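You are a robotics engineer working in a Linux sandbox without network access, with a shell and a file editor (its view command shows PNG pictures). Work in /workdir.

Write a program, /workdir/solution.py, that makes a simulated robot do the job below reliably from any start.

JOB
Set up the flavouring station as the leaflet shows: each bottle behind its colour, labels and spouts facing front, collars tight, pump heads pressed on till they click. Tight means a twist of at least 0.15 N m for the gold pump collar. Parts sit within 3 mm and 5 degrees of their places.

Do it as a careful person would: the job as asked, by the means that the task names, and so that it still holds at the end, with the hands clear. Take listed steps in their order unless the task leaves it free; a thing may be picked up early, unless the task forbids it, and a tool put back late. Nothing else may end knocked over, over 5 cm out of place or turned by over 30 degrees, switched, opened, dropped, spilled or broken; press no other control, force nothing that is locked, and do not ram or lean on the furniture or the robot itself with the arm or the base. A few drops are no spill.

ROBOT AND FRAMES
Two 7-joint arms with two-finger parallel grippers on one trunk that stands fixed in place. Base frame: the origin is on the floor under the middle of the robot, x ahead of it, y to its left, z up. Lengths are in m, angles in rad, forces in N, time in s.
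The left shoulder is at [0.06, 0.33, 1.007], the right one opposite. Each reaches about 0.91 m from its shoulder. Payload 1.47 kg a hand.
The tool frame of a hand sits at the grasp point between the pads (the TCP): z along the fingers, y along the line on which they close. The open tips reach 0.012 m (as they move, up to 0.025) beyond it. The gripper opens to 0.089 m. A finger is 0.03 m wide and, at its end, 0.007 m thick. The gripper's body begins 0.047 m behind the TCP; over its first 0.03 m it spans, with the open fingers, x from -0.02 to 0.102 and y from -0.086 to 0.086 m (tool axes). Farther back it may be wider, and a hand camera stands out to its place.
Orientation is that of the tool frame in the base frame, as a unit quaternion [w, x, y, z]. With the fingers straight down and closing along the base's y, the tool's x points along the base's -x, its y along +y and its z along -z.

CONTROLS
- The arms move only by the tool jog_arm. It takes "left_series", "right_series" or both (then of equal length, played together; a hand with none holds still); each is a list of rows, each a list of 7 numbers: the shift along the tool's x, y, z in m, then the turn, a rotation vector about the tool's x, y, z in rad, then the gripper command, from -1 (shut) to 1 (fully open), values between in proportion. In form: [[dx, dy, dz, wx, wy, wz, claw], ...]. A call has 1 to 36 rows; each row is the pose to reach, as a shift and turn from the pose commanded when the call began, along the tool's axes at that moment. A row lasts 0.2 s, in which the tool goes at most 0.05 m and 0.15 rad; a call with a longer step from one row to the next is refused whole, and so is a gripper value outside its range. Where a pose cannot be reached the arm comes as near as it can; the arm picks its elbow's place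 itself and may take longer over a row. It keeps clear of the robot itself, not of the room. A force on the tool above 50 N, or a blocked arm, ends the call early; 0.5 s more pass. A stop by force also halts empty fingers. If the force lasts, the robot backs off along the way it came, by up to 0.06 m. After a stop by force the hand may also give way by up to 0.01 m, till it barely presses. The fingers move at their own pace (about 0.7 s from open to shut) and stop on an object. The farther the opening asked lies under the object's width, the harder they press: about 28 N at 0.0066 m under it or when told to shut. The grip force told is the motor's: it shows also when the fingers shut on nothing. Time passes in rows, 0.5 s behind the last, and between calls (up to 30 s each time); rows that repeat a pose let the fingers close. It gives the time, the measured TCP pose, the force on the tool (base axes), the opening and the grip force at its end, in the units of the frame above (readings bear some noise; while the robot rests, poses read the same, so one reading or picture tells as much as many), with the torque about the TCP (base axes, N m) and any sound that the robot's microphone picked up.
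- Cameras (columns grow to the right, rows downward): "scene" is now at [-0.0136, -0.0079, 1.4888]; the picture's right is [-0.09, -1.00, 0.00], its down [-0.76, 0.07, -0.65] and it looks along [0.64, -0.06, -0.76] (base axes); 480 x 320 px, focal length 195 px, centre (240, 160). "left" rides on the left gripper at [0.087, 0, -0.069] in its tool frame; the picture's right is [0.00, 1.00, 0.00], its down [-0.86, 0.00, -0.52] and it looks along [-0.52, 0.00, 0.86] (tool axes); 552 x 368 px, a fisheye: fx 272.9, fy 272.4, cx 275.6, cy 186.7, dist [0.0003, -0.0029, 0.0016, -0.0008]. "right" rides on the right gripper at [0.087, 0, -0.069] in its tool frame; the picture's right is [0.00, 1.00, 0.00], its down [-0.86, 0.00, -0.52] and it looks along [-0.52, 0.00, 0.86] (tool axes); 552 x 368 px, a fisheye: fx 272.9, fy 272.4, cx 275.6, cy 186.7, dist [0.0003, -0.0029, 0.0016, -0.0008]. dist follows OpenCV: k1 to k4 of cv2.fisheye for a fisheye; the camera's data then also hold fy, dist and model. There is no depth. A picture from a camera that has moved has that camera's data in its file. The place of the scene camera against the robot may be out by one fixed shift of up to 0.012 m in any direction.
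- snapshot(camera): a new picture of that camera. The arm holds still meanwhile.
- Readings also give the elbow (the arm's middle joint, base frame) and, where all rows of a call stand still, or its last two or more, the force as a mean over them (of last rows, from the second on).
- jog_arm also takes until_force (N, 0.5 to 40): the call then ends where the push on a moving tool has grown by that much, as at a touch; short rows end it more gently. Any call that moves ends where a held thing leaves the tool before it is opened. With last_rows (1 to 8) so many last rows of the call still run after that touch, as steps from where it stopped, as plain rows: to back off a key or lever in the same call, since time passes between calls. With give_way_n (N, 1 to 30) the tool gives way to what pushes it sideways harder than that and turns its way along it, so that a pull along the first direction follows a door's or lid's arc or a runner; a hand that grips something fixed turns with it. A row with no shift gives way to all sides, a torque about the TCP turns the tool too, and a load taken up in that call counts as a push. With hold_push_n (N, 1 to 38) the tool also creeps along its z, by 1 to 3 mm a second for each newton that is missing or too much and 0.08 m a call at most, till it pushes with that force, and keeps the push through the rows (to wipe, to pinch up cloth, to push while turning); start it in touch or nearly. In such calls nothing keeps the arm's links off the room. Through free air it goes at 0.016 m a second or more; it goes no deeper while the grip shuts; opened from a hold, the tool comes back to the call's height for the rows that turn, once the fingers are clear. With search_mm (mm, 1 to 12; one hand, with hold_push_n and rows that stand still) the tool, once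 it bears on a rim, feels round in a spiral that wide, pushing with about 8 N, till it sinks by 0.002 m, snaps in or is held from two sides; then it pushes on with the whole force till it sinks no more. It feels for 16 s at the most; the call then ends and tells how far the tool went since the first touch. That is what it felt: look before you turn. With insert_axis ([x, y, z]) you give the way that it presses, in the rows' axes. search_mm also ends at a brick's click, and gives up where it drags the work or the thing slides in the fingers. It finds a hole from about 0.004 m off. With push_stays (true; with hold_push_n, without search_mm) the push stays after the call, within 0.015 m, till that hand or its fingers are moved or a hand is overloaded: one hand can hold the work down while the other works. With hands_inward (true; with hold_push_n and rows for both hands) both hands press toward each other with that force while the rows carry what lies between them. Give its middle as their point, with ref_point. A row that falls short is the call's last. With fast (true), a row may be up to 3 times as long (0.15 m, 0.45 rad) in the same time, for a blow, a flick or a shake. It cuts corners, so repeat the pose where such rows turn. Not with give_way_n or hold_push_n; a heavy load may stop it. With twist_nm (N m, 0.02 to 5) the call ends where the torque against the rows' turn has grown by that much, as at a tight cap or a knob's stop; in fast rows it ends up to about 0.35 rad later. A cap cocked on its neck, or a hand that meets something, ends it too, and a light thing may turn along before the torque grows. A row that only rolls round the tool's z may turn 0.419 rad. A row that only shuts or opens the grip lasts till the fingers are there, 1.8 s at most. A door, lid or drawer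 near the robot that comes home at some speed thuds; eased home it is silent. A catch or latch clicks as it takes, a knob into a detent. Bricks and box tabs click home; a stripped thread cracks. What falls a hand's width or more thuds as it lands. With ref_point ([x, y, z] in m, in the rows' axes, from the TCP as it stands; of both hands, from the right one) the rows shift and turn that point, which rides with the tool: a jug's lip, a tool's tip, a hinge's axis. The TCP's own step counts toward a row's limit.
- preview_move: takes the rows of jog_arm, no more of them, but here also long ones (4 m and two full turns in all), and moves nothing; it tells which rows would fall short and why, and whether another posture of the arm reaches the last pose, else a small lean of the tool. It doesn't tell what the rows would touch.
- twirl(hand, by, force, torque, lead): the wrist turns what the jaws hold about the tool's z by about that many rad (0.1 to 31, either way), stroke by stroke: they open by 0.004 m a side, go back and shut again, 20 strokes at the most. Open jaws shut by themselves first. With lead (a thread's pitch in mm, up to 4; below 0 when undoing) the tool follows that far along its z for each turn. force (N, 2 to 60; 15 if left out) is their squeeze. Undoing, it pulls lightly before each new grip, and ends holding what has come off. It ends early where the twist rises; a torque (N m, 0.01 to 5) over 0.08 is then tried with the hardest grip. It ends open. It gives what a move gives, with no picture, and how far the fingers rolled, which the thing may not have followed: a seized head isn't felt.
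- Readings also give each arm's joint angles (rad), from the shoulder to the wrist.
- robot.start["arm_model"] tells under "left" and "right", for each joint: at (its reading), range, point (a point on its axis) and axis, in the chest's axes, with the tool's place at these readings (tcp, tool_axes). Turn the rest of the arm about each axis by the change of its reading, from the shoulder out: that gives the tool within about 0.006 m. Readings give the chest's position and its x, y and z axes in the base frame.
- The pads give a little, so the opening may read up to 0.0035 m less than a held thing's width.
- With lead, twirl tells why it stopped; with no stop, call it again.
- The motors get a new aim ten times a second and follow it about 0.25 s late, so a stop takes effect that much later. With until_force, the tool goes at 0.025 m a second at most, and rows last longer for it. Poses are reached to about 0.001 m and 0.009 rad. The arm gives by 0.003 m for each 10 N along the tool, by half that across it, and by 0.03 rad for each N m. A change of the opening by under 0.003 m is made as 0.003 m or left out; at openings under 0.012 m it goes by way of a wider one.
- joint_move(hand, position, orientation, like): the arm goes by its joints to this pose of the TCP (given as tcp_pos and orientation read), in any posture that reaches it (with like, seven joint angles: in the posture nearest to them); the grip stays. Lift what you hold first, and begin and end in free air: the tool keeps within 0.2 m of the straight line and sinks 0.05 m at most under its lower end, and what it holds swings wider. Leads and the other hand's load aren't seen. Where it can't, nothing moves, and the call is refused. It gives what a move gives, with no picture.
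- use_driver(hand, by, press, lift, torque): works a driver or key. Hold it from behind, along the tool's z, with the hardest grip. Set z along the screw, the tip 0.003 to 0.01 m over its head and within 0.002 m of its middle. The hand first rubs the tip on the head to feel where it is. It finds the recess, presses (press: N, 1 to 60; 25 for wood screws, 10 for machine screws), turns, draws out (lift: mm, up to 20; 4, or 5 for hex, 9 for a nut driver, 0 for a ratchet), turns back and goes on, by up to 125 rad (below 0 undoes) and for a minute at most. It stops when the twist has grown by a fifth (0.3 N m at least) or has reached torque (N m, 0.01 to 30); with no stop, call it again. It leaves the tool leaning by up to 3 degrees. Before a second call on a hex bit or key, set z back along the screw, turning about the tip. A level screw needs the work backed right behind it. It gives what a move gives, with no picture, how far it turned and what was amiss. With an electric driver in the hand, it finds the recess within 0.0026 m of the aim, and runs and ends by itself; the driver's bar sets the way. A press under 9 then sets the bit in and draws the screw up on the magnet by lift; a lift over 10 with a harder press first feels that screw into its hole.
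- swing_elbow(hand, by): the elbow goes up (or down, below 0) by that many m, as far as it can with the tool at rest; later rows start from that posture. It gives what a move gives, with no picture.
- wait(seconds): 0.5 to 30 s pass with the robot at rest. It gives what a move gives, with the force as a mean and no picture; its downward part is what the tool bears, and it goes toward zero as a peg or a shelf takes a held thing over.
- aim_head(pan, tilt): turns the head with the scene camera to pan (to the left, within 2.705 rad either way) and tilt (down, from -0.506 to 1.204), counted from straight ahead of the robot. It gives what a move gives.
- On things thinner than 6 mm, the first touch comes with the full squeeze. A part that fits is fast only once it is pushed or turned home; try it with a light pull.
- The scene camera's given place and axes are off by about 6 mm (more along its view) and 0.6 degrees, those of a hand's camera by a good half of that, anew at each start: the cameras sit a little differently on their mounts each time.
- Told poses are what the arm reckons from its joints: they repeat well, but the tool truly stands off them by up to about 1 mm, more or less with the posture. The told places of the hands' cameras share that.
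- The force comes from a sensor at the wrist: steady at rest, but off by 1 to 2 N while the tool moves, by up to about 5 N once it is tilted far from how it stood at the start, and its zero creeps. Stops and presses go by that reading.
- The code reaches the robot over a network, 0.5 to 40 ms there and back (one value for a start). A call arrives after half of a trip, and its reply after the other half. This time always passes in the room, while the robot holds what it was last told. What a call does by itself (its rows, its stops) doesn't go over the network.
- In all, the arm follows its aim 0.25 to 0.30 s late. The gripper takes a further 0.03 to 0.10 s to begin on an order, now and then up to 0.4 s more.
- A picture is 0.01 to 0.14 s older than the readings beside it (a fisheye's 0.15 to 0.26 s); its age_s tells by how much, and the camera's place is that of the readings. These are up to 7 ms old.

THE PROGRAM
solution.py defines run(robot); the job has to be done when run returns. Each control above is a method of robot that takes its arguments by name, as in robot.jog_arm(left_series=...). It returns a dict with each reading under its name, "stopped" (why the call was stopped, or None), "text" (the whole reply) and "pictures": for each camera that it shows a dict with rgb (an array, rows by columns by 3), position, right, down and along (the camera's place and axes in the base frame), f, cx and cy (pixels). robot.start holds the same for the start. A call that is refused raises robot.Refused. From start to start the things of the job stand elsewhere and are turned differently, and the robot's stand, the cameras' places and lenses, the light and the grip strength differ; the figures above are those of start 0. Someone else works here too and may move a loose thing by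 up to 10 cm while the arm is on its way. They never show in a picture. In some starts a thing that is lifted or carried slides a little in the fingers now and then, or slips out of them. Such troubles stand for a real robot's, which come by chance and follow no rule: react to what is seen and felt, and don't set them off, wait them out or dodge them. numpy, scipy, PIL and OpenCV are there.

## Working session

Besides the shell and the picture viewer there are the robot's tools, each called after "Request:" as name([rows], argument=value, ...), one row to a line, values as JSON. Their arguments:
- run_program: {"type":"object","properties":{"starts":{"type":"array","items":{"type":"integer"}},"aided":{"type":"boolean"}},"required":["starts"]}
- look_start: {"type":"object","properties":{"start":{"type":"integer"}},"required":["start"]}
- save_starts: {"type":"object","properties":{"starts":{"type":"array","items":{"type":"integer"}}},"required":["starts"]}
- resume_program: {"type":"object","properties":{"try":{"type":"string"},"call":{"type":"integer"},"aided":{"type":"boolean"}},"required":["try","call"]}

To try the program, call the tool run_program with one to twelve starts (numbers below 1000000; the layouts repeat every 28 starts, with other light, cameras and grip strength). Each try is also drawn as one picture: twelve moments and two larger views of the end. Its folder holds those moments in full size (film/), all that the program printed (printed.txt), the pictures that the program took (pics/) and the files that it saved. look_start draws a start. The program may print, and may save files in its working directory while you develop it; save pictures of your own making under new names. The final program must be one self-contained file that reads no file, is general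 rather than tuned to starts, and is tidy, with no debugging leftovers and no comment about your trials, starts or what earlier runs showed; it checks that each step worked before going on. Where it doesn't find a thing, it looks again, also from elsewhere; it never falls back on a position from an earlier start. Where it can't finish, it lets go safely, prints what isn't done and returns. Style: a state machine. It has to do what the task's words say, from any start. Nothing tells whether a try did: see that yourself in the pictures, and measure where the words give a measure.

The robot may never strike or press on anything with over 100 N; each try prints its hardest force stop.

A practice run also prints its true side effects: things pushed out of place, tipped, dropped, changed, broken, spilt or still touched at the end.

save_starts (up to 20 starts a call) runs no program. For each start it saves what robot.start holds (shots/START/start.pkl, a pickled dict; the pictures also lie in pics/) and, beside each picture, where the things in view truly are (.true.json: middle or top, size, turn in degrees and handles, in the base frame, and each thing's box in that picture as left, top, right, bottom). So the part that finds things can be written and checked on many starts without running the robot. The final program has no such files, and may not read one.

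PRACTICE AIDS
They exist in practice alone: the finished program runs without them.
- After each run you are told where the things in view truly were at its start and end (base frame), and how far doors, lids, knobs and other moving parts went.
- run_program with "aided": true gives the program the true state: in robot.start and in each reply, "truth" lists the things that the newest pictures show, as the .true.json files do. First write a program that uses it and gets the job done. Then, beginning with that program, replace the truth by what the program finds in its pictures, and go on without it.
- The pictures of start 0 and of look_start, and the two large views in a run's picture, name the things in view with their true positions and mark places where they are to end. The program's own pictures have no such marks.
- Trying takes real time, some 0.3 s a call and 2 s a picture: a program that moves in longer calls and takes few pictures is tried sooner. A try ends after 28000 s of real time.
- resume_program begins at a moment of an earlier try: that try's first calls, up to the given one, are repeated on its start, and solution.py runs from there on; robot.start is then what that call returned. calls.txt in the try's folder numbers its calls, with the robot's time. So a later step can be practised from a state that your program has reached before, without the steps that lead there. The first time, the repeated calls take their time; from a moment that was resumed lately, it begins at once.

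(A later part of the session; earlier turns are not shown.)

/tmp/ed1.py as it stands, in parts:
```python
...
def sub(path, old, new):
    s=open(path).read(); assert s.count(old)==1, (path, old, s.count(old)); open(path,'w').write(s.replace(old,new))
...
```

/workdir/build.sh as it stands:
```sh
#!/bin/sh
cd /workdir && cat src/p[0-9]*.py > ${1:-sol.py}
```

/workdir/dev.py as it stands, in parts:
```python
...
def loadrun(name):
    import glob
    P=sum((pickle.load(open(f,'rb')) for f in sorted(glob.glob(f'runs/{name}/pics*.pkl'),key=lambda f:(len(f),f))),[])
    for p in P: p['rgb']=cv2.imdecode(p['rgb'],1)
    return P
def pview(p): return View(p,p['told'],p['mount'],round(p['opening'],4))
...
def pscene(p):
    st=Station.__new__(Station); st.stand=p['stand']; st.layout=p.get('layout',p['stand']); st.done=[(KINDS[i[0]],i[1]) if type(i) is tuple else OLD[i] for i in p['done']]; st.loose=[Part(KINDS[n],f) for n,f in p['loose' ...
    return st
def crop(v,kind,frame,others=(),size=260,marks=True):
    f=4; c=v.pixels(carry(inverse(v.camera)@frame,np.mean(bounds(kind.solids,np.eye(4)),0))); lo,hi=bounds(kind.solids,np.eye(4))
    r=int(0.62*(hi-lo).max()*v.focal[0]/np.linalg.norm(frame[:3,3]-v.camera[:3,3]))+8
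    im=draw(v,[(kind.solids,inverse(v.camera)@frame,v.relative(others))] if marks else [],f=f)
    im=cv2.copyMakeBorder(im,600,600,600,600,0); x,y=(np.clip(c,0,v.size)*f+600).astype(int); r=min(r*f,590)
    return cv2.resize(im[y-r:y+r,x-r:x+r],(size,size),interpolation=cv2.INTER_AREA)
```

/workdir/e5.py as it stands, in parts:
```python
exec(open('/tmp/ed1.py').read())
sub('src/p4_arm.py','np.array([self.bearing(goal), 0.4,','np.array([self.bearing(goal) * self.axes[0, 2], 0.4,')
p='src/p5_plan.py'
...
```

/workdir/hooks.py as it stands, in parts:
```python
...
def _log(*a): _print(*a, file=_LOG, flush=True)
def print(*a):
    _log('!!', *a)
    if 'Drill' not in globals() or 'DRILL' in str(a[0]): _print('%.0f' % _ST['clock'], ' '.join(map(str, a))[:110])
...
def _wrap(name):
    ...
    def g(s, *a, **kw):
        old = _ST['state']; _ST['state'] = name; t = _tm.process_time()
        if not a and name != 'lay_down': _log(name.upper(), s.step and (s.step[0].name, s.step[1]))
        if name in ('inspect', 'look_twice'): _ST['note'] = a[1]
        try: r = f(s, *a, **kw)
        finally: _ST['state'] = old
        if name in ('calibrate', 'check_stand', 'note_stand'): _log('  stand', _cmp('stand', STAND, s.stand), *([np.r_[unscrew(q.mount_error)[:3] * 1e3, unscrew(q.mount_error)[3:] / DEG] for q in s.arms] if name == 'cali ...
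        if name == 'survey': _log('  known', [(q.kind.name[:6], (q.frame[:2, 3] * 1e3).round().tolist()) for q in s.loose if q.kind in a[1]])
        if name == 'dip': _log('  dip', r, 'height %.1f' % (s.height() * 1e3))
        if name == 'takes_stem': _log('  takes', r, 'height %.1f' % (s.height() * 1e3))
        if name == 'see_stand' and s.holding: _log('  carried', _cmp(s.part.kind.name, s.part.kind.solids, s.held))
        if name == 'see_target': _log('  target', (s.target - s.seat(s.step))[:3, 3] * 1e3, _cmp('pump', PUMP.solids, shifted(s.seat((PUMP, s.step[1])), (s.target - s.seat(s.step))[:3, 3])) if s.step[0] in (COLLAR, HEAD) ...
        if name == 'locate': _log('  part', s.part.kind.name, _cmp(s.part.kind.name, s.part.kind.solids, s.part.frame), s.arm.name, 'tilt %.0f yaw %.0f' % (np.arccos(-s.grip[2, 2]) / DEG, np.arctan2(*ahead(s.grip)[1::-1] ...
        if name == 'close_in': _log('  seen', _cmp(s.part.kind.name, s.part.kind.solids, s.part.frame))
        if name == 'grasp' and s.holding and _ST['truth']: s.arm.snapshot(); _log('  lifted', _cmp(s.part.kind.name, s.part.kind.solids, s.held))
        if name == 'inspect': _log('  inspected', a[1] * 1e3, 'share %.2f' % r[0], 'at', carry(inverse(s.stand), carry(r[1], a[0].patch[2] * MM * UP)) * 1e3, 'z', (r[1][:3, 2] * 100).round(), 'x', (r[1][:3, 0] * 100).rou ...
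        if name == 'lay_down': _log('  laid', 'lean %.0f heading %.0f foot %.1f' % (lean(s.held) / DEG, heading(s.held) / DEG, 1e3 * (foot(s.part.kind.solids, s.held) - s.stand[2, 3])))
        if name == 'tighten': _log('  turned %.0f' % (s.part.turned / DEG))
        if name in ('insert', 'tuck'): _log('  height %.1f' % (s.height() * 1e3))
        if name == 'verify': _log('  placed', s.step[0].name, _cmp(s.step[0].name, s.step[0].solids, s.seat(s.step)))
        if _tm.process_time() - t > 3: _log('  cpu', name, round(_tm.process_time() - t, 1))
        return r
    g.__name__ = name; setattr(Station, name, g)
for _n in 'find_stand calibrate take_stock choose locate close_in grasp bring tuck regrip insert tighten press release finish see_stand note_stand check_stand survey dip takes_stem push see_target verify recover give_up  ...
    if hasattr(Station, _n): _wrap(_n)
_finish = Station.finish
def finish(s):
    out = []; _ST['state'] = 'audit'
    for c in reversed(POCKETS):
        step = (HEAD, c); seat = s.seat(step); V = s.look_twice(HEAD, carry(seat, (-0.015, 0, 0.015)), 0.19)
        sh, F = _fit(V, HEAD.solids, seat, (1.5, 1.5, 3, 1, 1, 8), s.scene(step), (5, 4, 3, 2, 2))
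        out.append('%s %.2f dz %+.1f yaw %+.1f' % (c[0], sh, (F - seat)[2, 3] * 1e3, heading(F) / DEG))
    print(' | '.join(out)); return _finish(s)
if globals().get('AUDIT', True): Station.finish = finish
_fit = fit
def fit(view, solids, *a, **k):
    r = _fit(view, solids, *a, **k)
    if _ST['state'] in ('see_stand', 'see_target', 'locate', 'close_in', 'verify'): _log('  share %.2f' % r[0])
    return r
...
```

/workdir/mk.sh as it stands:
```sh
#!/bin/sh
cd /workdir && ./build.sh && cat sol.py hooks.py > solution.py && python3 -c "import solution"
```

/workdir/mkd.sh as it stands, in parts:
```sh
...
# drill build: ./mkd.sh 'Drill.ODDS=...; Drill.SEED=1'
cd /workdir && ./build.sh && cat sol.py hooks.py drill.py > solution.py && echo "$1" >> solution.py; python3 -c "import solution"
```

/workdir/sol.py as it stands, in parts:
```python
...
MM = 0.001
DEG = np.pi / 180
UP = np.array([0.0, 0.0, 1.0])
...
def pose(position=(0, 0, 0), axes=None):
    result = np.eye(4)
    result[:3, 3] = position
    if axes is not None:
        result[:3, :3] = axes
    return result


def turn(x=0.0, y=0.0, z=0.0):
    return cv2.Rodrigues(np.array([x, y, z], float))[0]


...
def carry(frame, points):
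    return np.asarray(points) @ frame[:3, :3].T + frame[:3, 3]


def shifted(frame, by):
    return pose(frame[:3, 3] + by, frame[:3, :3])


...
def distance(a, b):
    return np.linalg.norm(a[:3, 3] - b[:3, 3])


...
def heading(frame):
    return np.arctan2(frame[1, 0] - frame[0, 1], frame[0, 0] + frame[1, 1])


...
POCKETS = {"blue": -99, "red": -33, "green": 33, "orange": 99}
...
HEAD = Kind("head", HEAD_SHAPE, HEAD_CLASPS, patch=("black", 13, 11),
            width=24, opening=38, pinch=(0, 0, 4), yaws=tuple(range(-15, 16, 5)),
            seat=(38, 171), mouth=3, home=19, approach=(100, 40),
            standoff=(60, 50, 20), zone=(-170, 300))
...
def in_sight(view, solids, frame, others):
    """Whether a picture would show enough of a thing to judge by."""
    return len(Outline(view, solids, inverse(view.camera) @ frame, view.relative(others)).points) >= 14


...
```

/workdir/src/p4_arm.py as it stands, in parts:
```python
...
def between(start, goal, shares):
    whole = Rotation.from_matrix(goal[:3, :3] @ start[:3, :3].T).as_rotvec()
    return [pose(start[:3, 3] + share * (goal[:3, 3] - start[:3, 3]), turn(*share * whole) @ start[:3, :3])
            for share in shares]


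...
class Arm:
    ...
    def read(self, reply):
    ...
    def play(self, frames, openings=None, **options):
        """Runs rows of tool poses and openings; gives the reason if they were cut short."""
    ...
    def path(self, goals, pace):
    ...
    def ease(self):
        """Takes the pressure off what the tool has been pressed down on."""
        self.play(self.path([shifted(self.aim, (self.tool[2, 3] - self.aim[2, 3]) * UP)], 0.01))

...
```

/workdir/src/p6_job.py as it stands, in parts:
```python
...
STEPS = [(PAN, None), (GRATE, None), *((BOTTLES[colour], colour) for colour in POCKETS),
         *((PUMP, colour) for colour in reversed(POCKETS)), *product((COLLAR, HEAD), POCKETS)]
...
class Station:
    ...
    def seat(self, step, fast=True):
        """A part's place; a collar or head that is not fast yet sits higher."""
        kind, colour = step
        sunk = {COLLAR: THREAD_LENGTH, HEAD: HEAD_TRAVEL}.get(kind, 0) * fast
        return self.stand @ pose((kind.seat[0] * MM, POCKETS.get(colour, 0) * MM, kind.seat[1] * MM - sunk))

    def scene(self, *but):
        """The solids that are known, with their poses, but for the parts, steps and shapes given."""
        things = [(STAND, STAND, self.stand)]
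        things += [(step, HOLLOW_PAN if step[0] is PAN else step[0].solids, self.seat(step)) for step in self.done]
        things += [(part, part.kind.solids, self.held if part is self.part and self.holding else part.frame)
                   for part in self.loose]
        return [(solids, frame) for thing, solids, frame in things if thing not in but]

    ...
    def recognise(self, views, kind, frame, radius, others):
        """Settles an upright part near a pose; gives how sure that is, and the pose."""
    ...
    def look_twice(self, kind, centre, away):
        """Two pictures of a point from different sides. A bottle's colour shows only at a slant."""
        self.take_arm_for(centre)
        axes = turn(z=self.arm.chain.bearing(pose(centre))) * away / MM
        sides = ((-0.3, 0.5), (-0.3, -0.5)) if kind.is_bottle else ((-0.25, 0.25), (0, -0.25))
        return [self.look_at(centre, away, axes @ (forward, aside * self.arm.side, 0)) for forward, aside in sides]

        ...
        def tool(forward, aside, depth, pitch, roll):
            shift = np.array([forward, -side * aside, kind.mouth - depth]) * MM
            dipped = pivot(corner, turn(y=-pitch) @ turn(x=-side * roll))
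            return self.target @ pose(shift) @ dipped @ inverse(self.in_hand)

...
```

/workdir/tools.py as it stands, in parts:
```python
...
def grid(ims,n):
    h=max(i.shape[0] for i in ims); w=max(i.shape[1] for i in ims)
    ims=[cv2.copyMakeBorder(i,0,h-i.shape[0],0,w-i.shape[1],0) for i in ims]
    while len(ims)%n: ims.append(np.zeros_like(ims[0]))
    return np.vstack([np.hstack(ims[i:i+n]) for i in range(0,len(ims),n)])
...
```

```bash
cd /workdir && python3 - <<'EOF'
exec(open('/tmp/ed1.py').read())
sub('src/p4_arm.py','''self.play(self.path([shifted(self.aim, (self.tool[2, 3] - self.aim[2, 3]) * UP)], 0.01))''','''self.play(self.path([pose(self.tool[:3, 3], self.aim[:3, :3])], 0.01))''')
sub('hooks.py',"lay_down look_twice review turn_spout'","lay_down look_twice review turn_spout check_spout'")
sub('hooks.py',"        if name == 'tighten':","        if name == 'check_spout': _log('  spout %.1f' % ((heading(s.part.frame) - heading(s.stand)) / DEG), (s.part.frame - s.seat(s.step))[:3, 3] * 1e3); _ST.setdefault('spouts', []).append('%.1f' % ((heading(s.part.frame) - heading(s.stand)) / DEG))\n        if name == 'tighten':")
between('hooks.py',"def finish(s):","if globals().get('AUDIT'",'''def finish(s):
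    out = []; _ST['state'] = 'audit'; V = []
    for c in reversed(POCKETS): V += s.look_twice(HEAD, carry(s.seat((HEAD, c)), (-0.015, 0, 0.015)), 0.19)
    for c in POCKETS:
        step = (HEAD, c); seat = s.seat(step); o = s.scene(step); W = [v for v in V if in_sight(v, HEAD.solids, seat, o)]
        sh, F = max((_fit(W, HEAD.solids, seat @ pose(axes=turn(z=a * DEG)), (1.5, 1.5, 2, 1, 1, 4), o, (3, 2, 2, 2), 15 * MM * UP) for a in (-8, -4, 0, 4, 8)), key=by_first)
        out.append('%s %.2f dz%+.1f yaw%+.1f' % (c[0], sh, (F - seat)[2, 3] * 1e3, heading(F) / DEG))
    print(' | '.join(out)); print('seen', *_ST.get('spouts', [])); return _finish(s)
''')
sub('hooks.py',"'close_in', 'verify'): _log","'close_in', 'verify', 'check_spout'): _log")
EOF
./build.sh; ls shots | tr '\n' ' '; (OMP_NUM_THREADS=1 timeout 550 python3 mock.py 3 12 21 > /tmp/o1 &  OMP_NUM_THREADS=1 timeout 550 python3 mock.py 4 8 19 > /tmp/o2; wait); cut -c1-200 /tmp/o1 /tmp/o2
```

```text
0 1 10 11 12 13 14 15 16 17 18 19 2 20 21 22 23 24 25 26 27 28 29 3 30 31 32 33 34 35 36 37 38 39 4 5 6 7 8 9 3 [0.74 0.06] gt 0 done 18 calls 928 hops 327 elbow out 0.21 r26 r20 l40 l30 l25 l20 l45 r40 r35 r30 l35 r35/90 l30 l40/50 l25 l30/50 l20 l30/95 l40 l30 l25 l25
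12 [0.74 0.1 ] gt 0 done 18 calls 906 hops 335 elbow out 0.15 r35 r25 l30 l25 l20 l20 l35 r50 r40 r35 l30 r50/100 l25 l30/50 l20 l20/70 l20 l20/90 l35 l30 l25 l20
21 [ 0.74 -0.04] gt 0 done 18 calls 987 hops 366 elbow out 0.19 r21 r20 r45 l45 l35 l25 r40 r30 r25 r20 r20 r30/95 l40 r30/50 l35 r35/40 l25 l35/95 r25 l45 l35 l30
4 [0.64 0.06] gt 0 done 18 calls 795 hops 297 elbow out 0.14 r20 r15 l20 l20 l20 l20 l20 r25 r20 r20 l20 r20/100 l15 l20/100 l15 l20/100 l20 l20/100 l20 l15 l15 l15
8 [0.64 0.01] gt 0 done 18 calls 817 hops 319 elbow out 0.16 r20 r10 l25 l20 l20 l20 r25 r20 r20 r20 l20 r20/100 l15 l20/100 l15 l20/100 l15 l20/100 r20 l15 l15 l15
19 [ 0.74 -0.04] gt 10 done 18 calls 990 hops 374 elbow out 0.19 r21 r10 r45 l45 l35 l25 r40 r30 r25 r20 r20 r25/90 l40 r30/50 l35 r40/45 l30 l35/90 r25 l45 l35 l30
```

```bash
cd /workdir && awk 'length>120' src/*.py; rm -rf v/src_run027; cp -r src v/src_run027 && ./mk.sh
```

```text
(no output)
```

Request:
run_program(starts=[130,128,136,137,138,139,140,141,142,143,144,145])

```text
start 130: the program ran to its end; ended at 1728 s after 1129 calls; force stops 0; side effects: none; picture: runs/027_start130/film.png
truly, at the start (base frame, m): oak syrup stand middle [0.64, 0.055, 0.773], turned -90.0 degrees; square caramel bottle middle [0.61, 0.482, 0.816], turned -91.0 degrees; square mint bottle middle [0.608, 0.406, 0.816], turned -91.0 degrees; square cherry bottle middle [0.606, 0.33, 0.816], turned -91.0 degrees; square blueberry bottle middle [0.604, 0.254, 0.816], turned -91.0 degrees; dip tube pump middle [0.614, -0.159, 0.829], turned -93.0 degrees; dip tube pump middle [0.61, -0.229, 0.829], turned -93.0 degrees; dip tube pump middle [0.607, -0.299, 0.829], turned -93.0 degrees; dip tube pump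 middle [0.603, -0.369, 0.829], turned -93.0 degrees; black drip pan middle [0.539, -0.26, 0.762], turned -93.0 degrees; steel drip grate middle [0.448, -0.213, 0.773], turned 72.0 degrees; gold pump collar middle [0.538, 0.484, 0.764], turned -91.0 degrees; gold pump collar middle [0.536, 0.408, 0.764], turned -91.0 degrees; gold pump collar middle [0.534, 0.332, 0.764], turned -91.0 degrees; gold pump collar middle [0.532, 0.256, 0.764], turned -91.0 degrees; black pump head middle [0.47, 0.485, 0.765], turned -91.0 degrees
truly, at the end (base frame, m): oak syrup stand middle [0.64, 0.055, 0.773], turned -90.0 degrees; square caramel bottle middle [0.678, 0.154, 0.824], turned -90.0 degrees; square mint bottle middle [0.678, 0.088, 0.824], turned -89.0 degrees; square cherry bottle middle [0.678, 0.022, 0.824], turned -91.0 degrees; square blueberry bottle middle [0.678, -0.044, 0.824], turned -91.0 degrees; dip tube pump middle [0.678, 0.154, 0.849], turned -63.0 degrees; dip tube pump middle [0.678, 0.088, 0.849], turned -67.0 degrees; dip tube pump middle [0.678, 0.022, 0.849], turned -63.0 degrees; dip tube pump middle [0.678, -0.044, 0.849], turned -66.0 degrees; black drip pan middle [0.607, 0.056, 0.77], turned -90.0 degrees; steel drip grate middle [0.608, 0.057, 0.778], turned 90.0 degrees; gold pump collar middle [0.678, 0.154, 0.882], turned -132.0 degrees; gold pump collar middle [0.678, 0.088, 0.882], turned -126.0 degrees; gold pump collar middle [0.678, 0.022, 0.882], turned -123.0 degrees; gold pump collar middle [0.678, -0.044, 0.882], turned -124.0 degrees; black pump head middle [0.657, 0.154, 0.925], turned -90.0 degrees
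1719 b 0.75 dz-0.1 yaw+1.1 | r 0.66 dz+0.4 yaw+3.8 | g 0.71 dz+0.3 yaw+0.1 | o 0.79 dz+0.2 yaw-0.3
1719 seen 1.9 -2.9 33.4 -31.3 1.1 0.2
done 18 of 18 clock 1728.4

start 128: the program ran to its end; ended at 2242 s after 1553 calls; force stops 0; side effects: none; picture: runs/027_start128/film.png
truly, at the start (base frame, m): oak syrup stand middle [0.74, -0.045, 0.773], turned -90.0 degrees; square caramel bottle middle [0.695, 0.395, 0.816], turned -88.0 degrees; square mint bottle middle [0.697, 0.319, 0.816], turned -88.0 degrees; square cherry bottle middle [0.699, 0.243, 0.816], turned -88.0 degrees; square blueberry bottle middle [0.701, 0.167, 0.816], turned -88.0 degrees; dip tube pump middle [0.707, -0.266, 0.829], turned -86.0 degrees; dip tube pump middle [0.711, -0.336, 0.829], turned -86.0 degrees; dip tube pump middle [0.716, -0.405, 0.829], turned -86.0 degrees; dip tube pump middle [0.72, -0.475, 0.829], turned -86.0 degrees; black drip pan middle [0.644, -0.375, 0.762], turned -86.0 degrees; steel drip grate middle [0.531, -0.477, 0.768], turned 91.0 degrees; gold pump collar middle [0.623, 0.393, 0.764], turned -88.0 degrees; gold pump collar middle [0.625, 0.317, 0.764], turned -88.0 degrees; gold pump collar middle [0.627, 0.241, 0.764], turned -88.0 degrees; gold pump collar middle [0.629, 0.165, 0.764], turned -88.0 degrees; black pump head middle [0.556, 0.391, 0.765], turned -88.0 degrees
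truly, at the end (base frame, m): oak syrup stand middle [0.738, -0.045, 0.773], turned -90.0 degrees; square caramel bottle middle [0.777, 0.054, 0.824], turned -92.0 degrees; square mint bottle middle [0.777, -0.013, 0.824], turned -90.0 degrees; square cherry bottle middle [0.776, -0.079, 0.824], turned -90.0 degrees; square blueberry bottle middle [0.776, -0.144, 0.824], turned -91.0 degrees; dip tube pump middle [0.776, 0.054, 0.849], turned -65.0 degrees; dip tube pump middle [0.777, -0.013, 0.849], turned -61.0 degrees; dip tube pump middle [0.776, -0.079, 0.849], turned -63.0 degrees; dip tube pump middle [0.775, -0.145, 0.849], turned -55.0 degrees; black drip pan middle [0.705, -0.046, 0.77], turned -90.0 degrees; steel drip grate middle [0.705, -0.047, 0.778], turned 90.0 degrees; gold pump collar middle [0.777, 0.054, 0.882], turned -126.0 degrees; gold pump collar middle [0.777, -0.013, 0.882], turned -109.0 degrees; gold pump collar middle [0.776, -0.079, 0.882], turned -102.0 degrees; gold pump collar middle [0.776, -0.144, 0.882], turned -119.0 degrees; black pump head middle [0.755, 0.054, 0.925], turned -91.0 degrees
173 tuck: the drip pan does not go into its place
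393 grasp: the right hand was stopped: stopped in row 6 (right hand): the held thing left the tool; the commanded 
2232 b 0.82 dz+0.7 yaw-0.3 | r 0.73 dz+0.9 yaw-0.6 | g 0.77 dz+1.0 yaw+0.9 | o 0.79 dz+1.4 yaw-1.5
2232 seen -0.1 -0.9 1.0 -6.2 7.5 -6.1 6.2 -0.4
done 18 of 18 clock 2241.6

start 136: the program ran to its end; ended at 2514 s after 1709 calls; force stops 0; side effects: none; picture: runs/027_start136/film.png
truly, at the start (base frame, m): oak syrup stand middle [0.74, 0.005, 0.773], turned -90.0 degrees; square caramel bottle middle [0.712, 0.427, 0.816], turned -94.0 degrees; square mint bottle middle [0.707, 0.351, 0.816], turned -94.0 degrees; square cherry bottle middle [0.702, 0.276, 0.816], turned -94.0 degrees; square blueberry bottle middle [0.698, 0.2, 0.816], turned -94.0 degrees; dip tube pump middle [0.725, -0.195, 0.829], turned -90.0 degrees; dip tube pump middle [0.725, -0.265, 0.829], turned -90.0 degrees; dip tube pump middle [0.725, -0.335, 0.829], turned -90.0 degrees; dip tube pump middle [0.725, -0.405, 0.829], turned -90.0 degrees; black drip pan middle [0.655, -0.3, 0.762], turned -90.0 degrees; steel drip grate middle [0.577, -0.3, 0.773], turned -90.0 degrees; gold pump collar middle [0.64, 0.432, 0.764], turned -94.0 degrees; gold pump collar middle [0.635, 0.356, 0.764], turned -94.0 degrees; gold pump collar middle [0.63, 0.28, 0.764], turned -94.0 degrees; gold pump collar middle [0.626, 0.204, 0.764], turned -94.0 degrees; black pump head middle [0.573, 0.436, 0.765], turned -94.0 degrees
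truly, at the end (base frame, m): oak syrup stand middle [0.74, 0.005, 0.773], turned -90.0 degrees; square caramel bottle middle [0.778, 0.104, 0.824], turned -91.0 degrees; square mint bottle middle [0.778, 0.038, 0.824], turned -91.0 degrees; square cherry bottle middle [0.778, -0.028, 0.824], turned -91.0 degrees; square blueberry bottle middle [0.779, -0.095, 0.824], turned -90.0 degrees; dip tube pump middle [0.778, 0.104, 0.849], turned -61.0 degrees; dip tube pump middle [0.778, 0.038, 0.849], turned -73.0 degrees; dip tube pump middle [0.778, -0.028, 0.849], turned -68.0 degrees; dip tube pump middle [0.779, -0.095, 0.849], turned -72.0 degrees; black drip pan middle [0.709, 0.005, 0.77], turned -90.0 degrees; steel drip grate middle [0.71, 0.006, 0.778], turned -90.0 degrees; gold pump collar middle [0.778, 0.104, 0.882], turned -131.0 degrees; gold pump collar middle [0.778, 0.038, 0.882], turned -127.0 degrees; gold pump collar middle [0.778, -0.028, 0.882], turned -121.0 degrees; gold pump collar middle [0.779, -0.095, 0.882], turned -110.0 degrees; black pump head middle [0.573, 0.436, 0.765], turned -94.0 degrees
322 grasp: the left hand was stopped: stopped in row 6 (left hand): the held thing left the tool; the commanded po
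1795 check_spout: the left hand does not reach its goal
1842 push: the head does not click
1878 push: the head does not click
1914 push: the head does not click
1972 check_spout: the left hand does not reach its goal
2018 push: the head does not click
2077 check_spout: the left hand does not reach its goal
2125 push: the head does not click
2183 check_spout: the left hand does not reach its goal
2229 push: the head does not click
2290 check_spout: the left hand does not reach its goal
2335 push: the head does not click
2396 check_spout: the left hand does not reach its goal
2442 push: the head does not click
2500 check_spout: the left hand does not reach its goal
2500 not done: head on the blue bottle
2500 not done: head on the red bottle
2500 not done: head on the green bottle
2500 not done: head on the orange bottle
done 14 of 18 clock 2514.0

start 137: the program ran to its end; ended at 2274 s after 1543 calls; force stops 0; side effects: none; picture: runs/027_start137/film.png
truly, at the start (base frame, m): oak syrup stand middle [0.64, 0.005, 0.773], turned -90.0 degrees; square caramel bottle middle [0.598, 0.449, 0.816], turned -88.0 degrees; square mint bottle middle [0.601, 0.373, 0.816], turned -88.0 degrees; square cherry bottle middle [0.604, 0.297, 0.816], turned -88.0 degrees; square blueberry bottle middle [0.607, 0.221, 0.816], turned -88.0 degrees; dip tube pump middle [0.625, -0.195, 0.829], turned -90.0 degrees; dip tube pump middle [0.625, -0.265, 0.829], turned -90.0 degrees; dip tube pump middle [0.625, -0.335, 0.829], turned -90.0 degrees; dip tube pump middle [0.625, -0.405, 0.829], turned -90.0 degrees; black drip pan middle [0.555, -0.3, 0.762], turned -90.0 degrees; steel drip grate middle [0.437, -0.363, 0.769], turned -82.0 degrees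; gold pump collar middle [0.526, 0.446, 0.764], turned -88.0 degrees; gold pump collar middle [0.529, 0.37, 0.764], turned -88.0 degrees; gold pump collar middle [0.532, 0.294, 0.764], turned -88.0 degrees; gold pump collar middle [0.535, 0.218, 0.764], turned -88.0 degrees; black pump head middle [0.459, 0.443, 0.765], turned -88.0 degrees
truly, at the end (base frame, m): oak syrup stand middle [0.64, 0.005, 0.773], turned -90.0 degrees; square caramel bottle middle [0.678, 0.104, 0.824], turned -91.0 degrees; square mint bottle middle [0.678, 0.038, 0.824], turned -92.0 degrees; square cherry bottle middle [0.678, -0.028, 0.824], turned -89.0 degrees; square blueberry bottle middle [0.678, -0.094, 0.824], turned -91.0 degrees; dip tube pump middle [0.678, 0.104, 0.849], turned -72.0 degrees; dip tube pump middle [0.678, 0.038, 0.849], turned -67.0 degrees; dip tube pump middle [0.678, -0.028, 0.849], turned -65.0 degrees; dip tube pump middle [0.677, -0.093, 0.849], turned -62.0 degrees; black drip pan middle [0.607, 0.006, 0.77], turned -90.0 degrees; steel drip grate middle [0.606, 0.007, 0.778], turned -90.0 degrees; gold pump collar middle [0.678, 0.104, 0.882], turned -133.0 degrees; gold pump collar middle [0.678, 0.038, 0.882], turned -127.0 degrees; gold pump collar middle [0.678, -0.028, 0.882], turned -125.0 degrees; gold pump collar middle [0.678, -0.094, 0.882], turned -122.0 degrees; black pump head middle [0.459, 0.443, 0.765], turned -88.0 degrees
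2266 not done: head on the red bottle
2266 not done: head on the green bottle
2266 not done: head on the orange bottle
done 15 of 18 clock 2273.6

start 138: the program ran to its end; ended at 1884 s after 1253 calls; force stops 0; side effects: none; picture: runs/027_start138/film.png
truly, at the start (base frame, m): oak syrup stand middle [0.64, 0.105, 0.773], turned -90.0 degrees; square caramel bottle middle [0.617, 0.524, 0.816], turned -90.0 degrees; square mint bottle middle [0.617, 0.448, 0.816], turned -90.0 degrees; square cherry bottle middle [0.617, 0.372, 0.816], turned -90.0 degrees; square blueberry bottle middle [0.617, 0.296, 0.816], turned -90.0 degrees; dip tube pump middle [0.617, -0.119, 0.829], turned -93.0 degrees; dip tube pump middle [0.613, -0.189, 0.829], turned -93.0 degrees; dip tube pump middle [0.61, -0.259, 0.829], turned -93.0 degrees; dip tube pump middle [0.607, -0.329, 0.829], turned -93.0 degrees; black drip pan middle [0.542, -0.221, 0.762], turned -93.0 degrees; steel drip grate middle [0.464, -0.217, 0.773], turned -93.0 degrees; gold pump collar middle [0.545, 0.524, 0.764], turned -90.0 degrees; gold pump collar middle [0.545, 0.448, 0.764], turned -90.0 degrees; gold pump collar middle [0.545, 0.372, 0.764], turned -90.0 degrees; gold pump collar middle [0.545, 0.296, 0.764], turned -90.0 degrees; black pump head middle [0.478, 0.524, 0.765], turned -90.0 degrees
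truly, at the end (base frame, m): oak syrup stand middle [0.64, 0.105, 0.773], turned -90.0 degrees; square caramel bottle middle [0.678, 0.203, 0.824], turned -90.0 degrees; square mint bottle middle [0.678, 0.138, 0.824], turned -91.0 degrees; square cherry bottle middle [0.678, 0.071, 0.824], turned -90.0 degrees; square blueberry bottle middle [0.677, 0.006, 0.824], turned -92.0 degrees; dip tube pump middle [0.678, 0.203, 0.849], turned -65.0 degrees; dip tube pump middle [0.678, 0.138, 0.849], turned -70.0 degrees; dip tube pump middle [0.678, 0.071, 0.849], turned -63.0 degrees; dip tube pump middle [0.677, 0.006, 0.849], turned -67.0 degrees; black drip pan middle [0.607, 0.106, 0.77], turned -90.0 degrees; steel drip grate middle [0.606, 0.107, 0.778], turned -90.0 degrees; gold pump collar middle [0.678, 0.203, 0.882], turned -128.0 degrees; gold pump collar middle [0.678, 0.138, 0.882], turned -127.0 degrees; gold pump collar middle [0.678, 0.071, 0.882], turned -127.0 degrees; gold pump collar middle [0.677, 0.006, 0.882], turned -125.0 degrees; black pump head middle [0.657, 0.204, 0.926], turned -91.0 degrees
92 close_in: the drip pan has been moved
386 close_in: the green bottle has been moved
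1874 b 0.73 dz+1.1 yaw-1.4 | r 0.66 dz+0.8 yaw+0.3 | g 0.72 dz+0.9 yaw-0.1 | o 0.78 dz+1.0 yaw-0.8
1874 seen -3.9 6.2 -0.2 0.5 0.2 0.1
done 18 of 18 clock 1883.9

start 139: the program ran to its end; ended at 2538 s after 1804 calls; force stops 0; side effects: none; picture: runs/027_start139/film.png
truly, at the start (base frame, m): oak syrup stand middle [0.69, 0.105, 0.773], turned -90.0 degrees; square caramel bottle middle [0.664, 0.549, 0.816], turned -93.0 degrees; square mint bottle middle [0.659, 0.473, 0.816], turned -93.0 degrees; square cherry bottle middle [0.655, 0.397, 0.816], turned -93.0 degrees; square blueberry bottle middle [0.651, 0.321, 0.816], turned -93.0 degrees; dip tube pump middle [0.658, -0.106, 0.829], turned -89.0 degrees; dip tube pump middle [0.659, -0.176, 0.829], turned -89.0 degrees; dip tube pump middle [0.659, -0.246, 0.829], turned -89.0 degrees; dip tube pump middle [0.66, -0.317, 0.829], turned -89.0 degrees; black drip pan middle [0.589, -0.212, 0.762], turned -89.0 degrees; steel drip grate middle [0.511, -0.213, 0.773], turned -89.0 degrees; gold pump collar middle [0.592, 0.553, 0.764], turned -93.0 degrees; gold pump collar middle [0.588, 0.477, 0.764], turned -93.0 degrees; gold pump collar middle [0.583, 0.401, 0.764], turned -93.0 degrees; gold pump collar middle [0.579, 0.325, 0.764], turned -93.0 degrees; black pump head middle [0.525, 0.557, 0.765], turned -93.0 degrees
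truly, at the end (base frame, m): oak syrup stand middle [0.689, 0.105, 0.773], turned -90.0 degrees; square caramel bottle middle [0.727, 0.204, 0.824], turned -91.0 degrees; square mint bottle middle [0.727, 0.138, 0.824], turned -91.0 degrees; square cherry bottle middle [0.727, 0.072, 0.824], turned -91.0 degrees; square blueberry bottle middle [0.727, 0.006, 0.824], turned -91.0 degrees; dip tube pump middle [0.728, 0.204, 0.849], turned -66.0 degrees; dip tube pump middle [0.727, 0.138, 0.849], turned -61.0 degrees; dip tube pump middle [0.727, 0.072, 0.849], turned -70.0 degrees; dip tube pump middle [0.728, 0.006, 0.849], turned -66.0 degrees; black drip pan middle [0.657, 0.106, 0.77], turned -90.0 degrees; steel drip grate middle [0.656, 0.107, 0.778], turned -90.0 degrees; gold pump collar middle [0.727, 0.204, 0.882], turned -136.0 degrees; gold pump collar middle [0.727, 0.138, 0.882], turned -130.0 degrees; gold pump collar middle [0.727, 0.072, 0.882], turned -131.0 degrees; gold pump collar middle [0.727, 0.006, 0.882], turned -121.0 degrees; black pump head middle [0.706, 0.205, 0.926], turned -92.0 degrees
2530 b 0.78 dz+0.8 yaw+0.9 | r 0.69 dz+0.6 yaw+0.4 | g 0.74 dz+0.6 yaw+0.2 | o 0.83 dz+0.7 yaw-2.1
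2530 seen -9.6 10.9 -8.2 7.5 -10.0 10.3 -8.4 8.4 0.5 -7.5 8.6 -6.8 6.9 -6.8 7.0 -11.1 6.7 4.4 0.2 -7.2 7.3 -9.7 -23
done 18 of 18 clock 2538.3

start 140: the program ran to its end; ended at 2087 s after 1403 calls; force stops 0; side effects: none; picture: runs/027_start140/film.png
truly, at the start (base frame, m): oak syrup stand middle [0.64, -0.095, 0.773], turned -90.0 degrees; square caramel bottle middle [0.617, 0.324, 0.816], turned -90.0 degrees; square mint bottle middle [0.617, 0.248, 0.816], turned -90.0 degrees; square cherry bottle middle [0.617, 0.172, 0.816], turned -90.0 degrees; square blueberry bottle middle [0.617, 0.096, 0.816], turned -90.0 degrees; dip tube pump middle [0.625, -0.295, 0.829], turned -90.0 degrees; dip tube pump middle [0.625, -0.365, 0.829], turned -90.0 degrees; dip tube pump middle [0.625, -0.435, 0.829], turned -90.0 degrees; dip tube pump middle [0.625, -0.505, 0.829], turned -90.0 degrees; black drip pan middle [0.555, -0.4, 0.762], turned -90.0 degrees; steel drip grate middle [0.477, -0.4, 0.773], turned -90.0 degrees; gold pump collar middle [0.545, 0.324, 0.764], turned -90.0 degrees; gold pump collar middle [0.545, 0.248, 0.764], turned -90.0 degrees; gold pump collar middle [0.545, 0.172, 0.764], turned -90.0 degrees; gold pump collar middle [0.545, 0.096, 0.764], turned -90.0 degrees; black pump head middle [0.478, 0.324, 0.765], turned -90.0 degrees
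truly, at the end (base frame, m): oak syrup stand middle [0.64, -0.095, 0.773], turned -90.0 degrees; square caramel bottle middle [0.678, 0.004, 0.824], turned -91.0 degrees; square mint bottle middle [0.677, -0.062, 0.824], turned -91.0 degrees; square cherry bottle middle [0.677, -0.128, 0.824], turned -91.0 degrees; square blueberry bottle middle [0.677, -0.194, 0.824], turned -92.0 degrees; dip tube pump middle [0.678, 0.003, 0.849], turned -66.0 degrees; dip tube pump middle [0.678, -0.063, 0.849], turned -60.0 degrees; dip tube pump middle [0.677, -0.128, 0.849], turned -63.0 degrees; dip tube pump middle [0.678, -0.194, 0.849], turned -66.0 degrees; black drip pan middle [0.607, -0.094, 0.77], turned -90.0 degrees; steel drip grate middle [0.606, -0.095, 0.778], turned -90.0 degrees; gold pump collar middle [0.678, 0.004, 0.882], turned -128.0 degrees; gold pump collar middle [0.677, -0.062, 0.882], turned -128.0 degrees; gold pump collar middle [0.677, -0.128, 0.882], turned -125.0 degrees; gold pump collar middle [0.677, -0.194, 0.882], turned -129.0 degrees; black pump head middle [0.657, 0.004, 0.926], turned -91.0 degrees
2078 b 0.82 dz+0.7 yaw+0.0 | r 0.71 dz+0.5 yaw-0.7 | g 0.76 dz+0.5 yaw-0.4 | o 0.82 dz+0.4 yaw-1.2
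2078 seen -6.9 6.3 -5.5 6.2 -9.0 8.8 0.1 21.3 -21.7 -9.7 10.3 -0.7 -4.8 5.1 0.1 -8.7 9.9 -0.5
done 18 of 18 clock 2086.9

start 141: the program ran to its end; ended at 1747 s after 1148 calls; force stops 0; side effects: none; picture: runs/027_start141/film.png
truly, at the start (base frame, m): oak syrup stand middle [0.64, 0.055, 0.773], turned -90.0 degrees; square caramel bottle middle [0.593, 0.499, 0.816], turned -89.0 degrees; square mint bottle middle [0.594, 0.423, 0.816], turned -89.0 degrees; square cherry bottle middle [0.595, 0.347, 0.816], turned -89.0 degrees; square blueberry bottle middle [0.597, 0.271, 0.816], turned -89.0 degrees; dip tube pump middle [0.606, -0.154, 0.829], turned -88.0 degrees; dip tube pump middle [0.609, -0.224, 0.829], turned -88.0 degrees; dip tube pump middle [0.612, -0.294, 0.829], turned -88.0 degrees; dip tube pump middle [0.615, -0.364, 0.829], turned -88.0 degrees; black drip pan middle [0.54, -0.262, 0.762], turned -88.0 degrees; steel drip grate middle [0.462, -0.265, 0.773], turned -88.0 degrees; gold pump collar middle [0.521, 0.498, 0.764], turned -89.0 degrees; gold pump collar middle [0.522, 0.422, 0.764], turned -89.0 degrees; gold pump collar middle [0.523, 0.346, 0.764], turned -89.0 degrees; gold pump collar middle [0.525, 0.27, 0.764], turned -89.0 degrees; black pump head middle [0.454, 0.497, 0.765], turned -89.0 degrees
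truly, at the end (base frame, m): oak syrup stand middle [0.64, 0.055, 0.773], turned -90.0 degrees; square caramel bottle middle [0.678, 0.154, 0.824], turned -90.0 degrees; square mint bottle middle [0.678, 0.088, 0.824], turned -90.0 degrees; square cherry bottle middle [0.678, 0.022, 0.824], turned -90.0 degrees; square blueberry bottle middle [0.678, -0.044, 0.824], turned -91.0 degrees; dip tube pump middle [0.678, 0.154, 0.849], turned -59.0 degrees; dip tube pump middle [0.678, 0.088, 0.849], turned -60.0 degrees; dip tube pump middle [0.678, 0.022, 0.849], turned -65.0 degrees; dip tube pump middle [0.678, -0.044, 0.849], turned -58.0 degrees; black drip pan middle [0.609, 0.055, 0.77], turned -90.0 degrees; steel drip grate middle [0.609, 0.054, 0.778], turned -90.0 degrees; gold pump collar middle [0.678, 0.154, 0.882], turned -130.0 degrees; gold pump collar middle [0.678, 0.088, 0.882], turned -126.0 degrees; gold pump collar middle [0.678, 0.022, 0.882], turned -124.0 degrees; gold pump collar middle [0.678, -0.044, 0.882], turned -128.0 degrees; black pump head middle [0.657, 0.154, 0.925], turned -91.0 degrees
1737 b 0.78 dz-0.1 yaw+1.7 | r 0.66 dz+0.2 yaw+2.3 | g 0.65 dz+0.3 yaw+1.2 | o 0.72 dz+0.5 yaw-0.6
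1737 seen 0.9 1.9 -2.1 -0.9
done 18 of 18 clock 1747.0

start 142: the program ran to its end; ended at 1958 s after 1295 calls; force stops 0; side effects: none; picture: runs/027_start142/film.png
truly, at the start (base frame, m): oak syrup stand middle [0.64, -0.095, 0.773], turned -90.0 degrees; square caramel bottle middle [0.598, 0.353, 0.816], turned -86.0 degrees; square mint bottle middle [0.604, 0.277, 0.816], turned -86.0 degrees; square cherry bottle middle [0.609, 0.201, 0.816], turned -86.0 degrees; square blueberry bottle middle [0.614, 0.125, 0.816], turned -86.0 degrees; dip tube pump middle [0.603, -0.302, 0.829], turned -87.0 degrees; dip tube pump middle [0.607, -0.371, 0.829], turned -87.0 degrees; dip tube pump middle [0.611, -0.441, 0.829], turned -87.0 degrees; dip tube pump middle [0.615, -0.511, 0.829], turned -87.0 degrees; black drip pan middle [0.539, -0.41, 0.762], turned -87.0 degrees; steel drip grate middle [0.461, -0.414, 0.773], turned -87.0 degrees; gold pump collar middle [0.527, 0.348, 0.764], turned -86.0 degrees; gold pump collar middle [0.532, 0.272, 0.764], turned -86.0 degrees; gold pump collar middle [0.537, 0.196, 0.764], turned -86.0 degrees; gold pump collar middle [0.542, 0.12, 0.764], turned -86.0 degrees; black pump head middle [0.459, 0.343, 0.765], turned -86.0 degrees
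truly, at the end (base frame, m): oak syrup stand middle [0.64, -0.095, 0.773], turned -90.0 degrees; square caramel bottle middle [0.678, 0.004, 0.824], turned -92.0 degrees; square mint bottle middle [0.678, -0.062, 0.824], turned -92.0 degrees; square cherry bottle middle [0.678, -0.128, 0.824], turned -89.0 degrees; square blueberry bottle middle [0.678, -0.194, 0.824], turned -91.0 degrees; dip tube pump middle [0.678, 0.005, 0.849], turned -64.0 degrees; dip tube pump middle [0.678, -0.062, 0.849], turned -59.0 degrees; dip tube pump middle [0.677, -0.128, 0.849], turned -46.0 degrees; dip tube pump middle [0.678, -0.194, 0.849], turned -58.0 degrees; black drip pan middle [0.608, -0.095, 0.77], turned -90.0 degrees; steel drip grate middle [0.608, -0.096, 0.778], turned -90.0 degrees; gold pump collar middle [0.678, 0.004, 0.882], turned -125.0 degrees; gold pump collar middle [0.678, -0.062, 0.882], turned -130.0 degrees; gold pump collar middle [0.678, -0.128, 0.882], turned -122.0 degrees; gold pump collar middle [0.678, -0.194, 0.882], turned -133.0 degrees; black pump head middle [0.459, 0.343, 0.765], turned -86.0 degrees
1950 not done: head on the red bottle
1950 not done: head on the green bottle
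1950 not done: head on the orange bottle
done 15 of 18 clock 1957.7

start 143: the program ran to its end; ended at 2112 s after 1506 calls; force stops 0; side effects: none; picture: runs/027_start143/film.png
truly, at the start (base frame, m): oak syrup stand middle [0.74, 0.055, 0.773], turned -90.0 degrees; square caramel bottle middle [0.717, 0.474, 0.816], turned -90.0 degrees; square mint bottle middle [0.717, 0.398, 0.816], turned -90.0 degrees; square cherry bottle middle [0.717, 0.322, 0.816], turned -90.0 degrees; square blueberry bottle middle [0.717, 0.246, 0.816], turned -90.0 degrees; dip tube pump middle [0.723, -0.191, 0.829], turned -91.0 degrees; dip tube pump middle [0.721, -0.261, 0.829], turned -91.0 degrees; dip tube pump middle [0.719, -0.331, 0.829], turned -91.0 degrees; dip tube pump middle [0.717, -0.401, 0.829], turned -91.0 degrees; black drip pan middle [0.65, -0.295, 0.762], turned -91.0 degrees; steel drip grate middle [0.572, -0.293, 0.773], turned -91.0 degrees; gold pump collar middle [0.645, 0.474, 0.764], turned -90.0 degrees; gold pump collar middle [0.645, 0.398, 0.764], turned -90.0 degrees; gold pump collar middle [0.645, 0.322, 0.764], turned -90.0 degrees; gold pump collar middle [0.645, 0.246, 0.764], turned -90.0 degrees; black pump head middle [0.578, 0.474, 0.765], turned -90.0 degrees
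truly, at the end (base frame, m): oak syrup stand middle [0.74, 0.055, 0.773], turned -90.0 degrees; square caramel bottle middle [0.778, 0.153, 0.824], turned -90.0 degrees; square mint bottle middle [0.778, 0.087, 0.824], turned -90.0 degrees; square cherry bottle middle [0.778, 0.021, 0.824], turned -91.0 degrees; square blueberry bottle middle [0.777, -0.044, 0.824], turned -91.0 degrees; dip tube pump middle [0.778, 0.153, 0.849], turned -62.0 degrees; dip tube pump middle [0.778, 0.087, 0.849], turned -70.0 degrees; dip tube pump middle [0.778, 0.021, 0.849], turned -66.0 degrees; dip tube pump middle [0.778, -0.045, 0.849], turned -68.0 degrees; black drip pan middle [0.707, 0.056, 0.77], turned -90.0 degrees; steel drip grate middle [0.708, 0.056, 0.778], turned -90.0 degrees; gold pump collar middle [0.778, 0.153, 0.882], turned -126.0 degrees; gold pump collar middle [0.778, 0.087, 0.882], turned -121.0 degrees; gold pump collar middle [0.778, 0.021, 0.882], turned -115.0 degrees; gold pump collar middle [0.777, -0.044, 0.882], turned -107.0 degrees; black pump head middle [0.756, 0.153, 0.926], turned -88.0 degrees
996 tighten: the collar binds before it is down
1992 close_in: the head has been moved
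2103 b 0.73 dz+1.5 yaw+0.4 | r 0.68 dz+1.4 yaw+0.6 | g 0.72 dz+1.3 yaw+0.7 | o 0.79 dz+0.9 yaw+2.2
2103 seen 0.1 1.1 0.7 2.8
done 18 of 18 clock 2112.4

start 144: the program ran to its end; ended at 1859 s after 1268 calls; force stops 0; side effects: none; picture: runs/027_start144/film.png
truly, at the start (base frame, m): oak syrup stand middle [0.64, 0.055, 0.773], turned -90.0 degrees; square caramel bottle middle [0.617, 0.474, 0.816], turned -90.0 degrees; square mint bottle middle [0.617, 0.398, 0.816], turned -90.0 degrees; square cherry bottle middle [0.617, 0.322, 0.816], turned -90.0 degrees; square blueberry bottle middle [0.617, 0.246, 0.816], turned -90.0 degrees; dip tube pump middle [0.625, -0.145, 0.829], turned -90.0 degrees; dip tube pump middle [0.625, -0.215, 0.829], turned -90.0 degrees; dip tube pump middle [0.625, -0.285, 0.829], turned -90.0 degrees; dip tube pump middle [0.625, -0.355, 0.829], turned -90.0 degrees; black drip pan middle [0.555, -0.25, 0.762], turned -90.0 degrees; steel drip grate middle [0.477, -0.25, 0.773], turned -90.0 degrees; gold pump collar middle [0.545, 0.474, 0.764], turned -90.0 degrees; gold pump collar middle [0.545, 0.398, 0.764], turned -90.0 degrees; gold pump collar middle [0.545, 0.322, 0.764], turned -90.0 degrees; gold pump collar middle [0.545, 0.246, 0.764], turned -90.0 degrees; black pump head middle [0.478, 0.474, 0.765], turned -90.0 degrees
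truly, at the end (base frame, m): oak syrup stand middle [0.64, 0.055, 0.773], turned -90.0 degrees; square caramel bottle middle [0.678, 0.154, 0.824], turned -89.0 degrees; square mint bottle middle [0.678, 0.088, 0.824], turned -91.0 degrees; square cherry bottle middle [0.678, 0.022, 0.824], turned -90.0 degrees; square blueberry bottle middle [0.678, -0.044, 0.824], turned -91.0 degrees; dip tube pump middle [0.678, 0.154, 0.849], turned -65.0 degrees; dip tube pump middle [0.678, 0.088, 0.849], turned -60.0 degrees; dip tube pump middle [0.678, 0.022, 0.849], turned -67.0 degrees; dip tube pump middle [0.677, -0.044, 0.849], turned -62.0 degrees; black drip pan middle [0.607, 0.056, 0.77], turned -90.0 degrees; steel drip grate middle [0.606, 0.057, 0.778], turned -90.0 degrees; gold pump collar middle [0.678, 0.154, 0.882], turned -127.0 degrees; gold pump collar middle [0.678, 0.088, 0.882], turned -129.0 degrees; gold pump collar middle [0.678, 0.022, 0.882], turned -124.0 degrees; gold pump collar middle [0.678, -0.044, 0.882], turned -126.0 degrees; black pump head middle [0.657, 0.151, 0.925], turned -80.0 degrees
1443 locate: the head is not where it was
1850 b 0.78 dz+0.7 yaw-0.7 | r 0.69 dz+0.8 yaw+2.5 | g 0.73 dz+0.6 yaw+0.4 | o 0.80 dz+0.8 yaw+9.6
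1850 seen -8.6 9.1 -0.7 2.6 0.4 -5.9 6.1 -10.4 2.0
done 18 of 18 clock 1859.4

start 145: the program ran to its end; ended at 1728 s after 1162 calls; force stops 0; side effects: none; picture: runs/027_start145/film.png
truly, at the start (base frame, m): oak syrup stand middle [0.69, 0.105, 0.773], turned -90.0 degrees; square caramel bottle middle [0.667, 0.524, 0.816], turned -90.0 degrees; square mint bottle middle [0.667, 0.448, 0.816], turned -90.0 degrees; square cherry bottle middle [0.667, 0.372, 0.816], turned -90.0 degrees; square blueberry bottle middle [0.667, 0.296, 0.816], turned -90.0 degrees; dip tube pump middle [0.674, -0.097, 0.829], turned -90.0 degrees; dip tube pump middle [0.674, -0.167, 0.829], turned -90.0 degrees; dip tube pump middle [0.673, -0.237, 0.829], turned -90.0 degrees; dip tube pump middle [0.673, -0.307, 0.829], turned -90.0 degrees; black drip pan middle [0.604, -0.202, 0.762], turned -90.0 degrees; steel drip grate middle [0.526, -0.201, 0.773], turned -90.0 degrees; gold pump collar middle [0.595, 0.524, 0.764], turned -90.0 degrees; gold pump collar middle [0.595, 0.448, 0.764], turned -90.0 degrees; gold pump collar middle [0.595, 0.372, 0.764], turned -90.0 degrees; gold pump collar middle [0.595, 0.296, 0.764], turned -90.0 degrees; black pump head middle [0.528, 0.524, 0.765], turned -90.0 degrees
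truly, at the end (base frame, m): oak syrup stand middle [0.689, 0.105, 0.773], turned -90.0 degrees; square caramel bottle middle [0.727, 0.203, 0.824], turned -90.0 degrees; square mint bottle middle [0.727, 0.137, 0.824], turned -90.0 degrees; square cherry bottle middle [0.727, 0.072, 0.824], turned -91.0 degrees; square blueberry bottle middle [0.727, 0.006, 0.824], turned -91.0 degrees; dip tube pump middle [0.728, 0.204, 0.849], turned -66.0 degrees; dip tube pump middle [0.727, 0.137, 0.849], turned -66.0 degrees; dip tube pump middle [0.727, 0.072, 0.849], turned -75.0 degrees; dip tube pump middle [0.727, 0.006, 0.849], turned -65.0 degrees; black drip pan middle [0.657, 0.106, 0.77], turned -90.0 degrees; steel drip grate middle [0.657, 0.107, 0.778], turned -90.0 degrees; gold pump collar middle [0.727, 0.203, 0.882], turned -126.0 degrees; gold pump collar middle [0.727, 0.137, 0.882], turned -126.0 degrees; gold pump collar middle [0.727, 0.072, 0.882], turned -123.0 degrees; gold pump collar middle [0.727, 0.006, 0.882], turned -114.0 degrees; black pump head middle [0.706, 0.204, 0.925], turned -90.0 degrees
281 close_in: the blue bottle has been moved
390 close_in: the green bottle has been moved
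1719 b 0.67 dz+0.4 yaw+0.6 | r 0.64 dz+0.4 yaw+0.9 | g 0.72 dz+0.4 yaw+0.2 | o 0.77 dz+0.3 yaw+0.2
1719 seen 1.0 0.9 0.5 0.9
done 18 of 18 clock 1727.9
```

```bash
cd /workdir
cat > a19.py <<'EOF'
from dev import *
import sys
def triples(run):
    P=loadrun(run); A=[p for p in P if p['tag']=='check_spout']; return [A[i:i+3] for i in range(0,len(A)-2,3)]
def setup(T):
    st=pscene(T[0]); step=STEPS[T[0]['step']]; seat=st.seat(step); return st,seat,st.scene(*[q for q in st.loose if distance(q.frame,seat)<.012]),[pview(p) for p in T]
if __name__=='__main__':
    ims=[]
    for a in sys.argv[1:]:
        run,k=a.split(':'); st,seat,o,V=setup(triples('027_start'+run)[int(k)]); sh,F=st.recognise(V,HEAD,seat,3*MM,o); print(a,round(sh,2),round(heading(F)/DEG,1),(F-seat)[:3,3]*1e3)
        ims+=[crop(v,HEAD,F,o,400) for v in V]
    cv2.imwrite('v/a.png',grid(ims,3))
EOF
OMP_NUM_THREADS=1 python3 a19.py 139:0 137:0 142:0; for s in 137 142; do grep "  spout" runs/027_start$s/log.txt | awk '{printf "%s ",$2}'; echo; done
```

```text
139:0 0.72 -9.6 [ 0.48 -0.47 -0.08]
137:0 0.68 -9.4 [-0.55  0.98 -1.32]
142:0 0.9 -1.2 [-0.16 -0.8   1.28]
-9.4 9.2 -6.9 6.6 -9.2 8.9 -8.7 8.9 -9.7 9.8 -8.6 9.1 -0.8 -9.2 6.8 -10.5 7.7 5.7 -6.5 6.5 -14.4 15.3 -14.1 7.3 5.6 -6.3 6.2 -14.7 
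-1.2 16.3 -16.6 25.1 -25.1 16.7 -16.9 17.0 -17.1 16.2 -16.7 17.8 -17.5 -9.5 9.5 -4.6 
```

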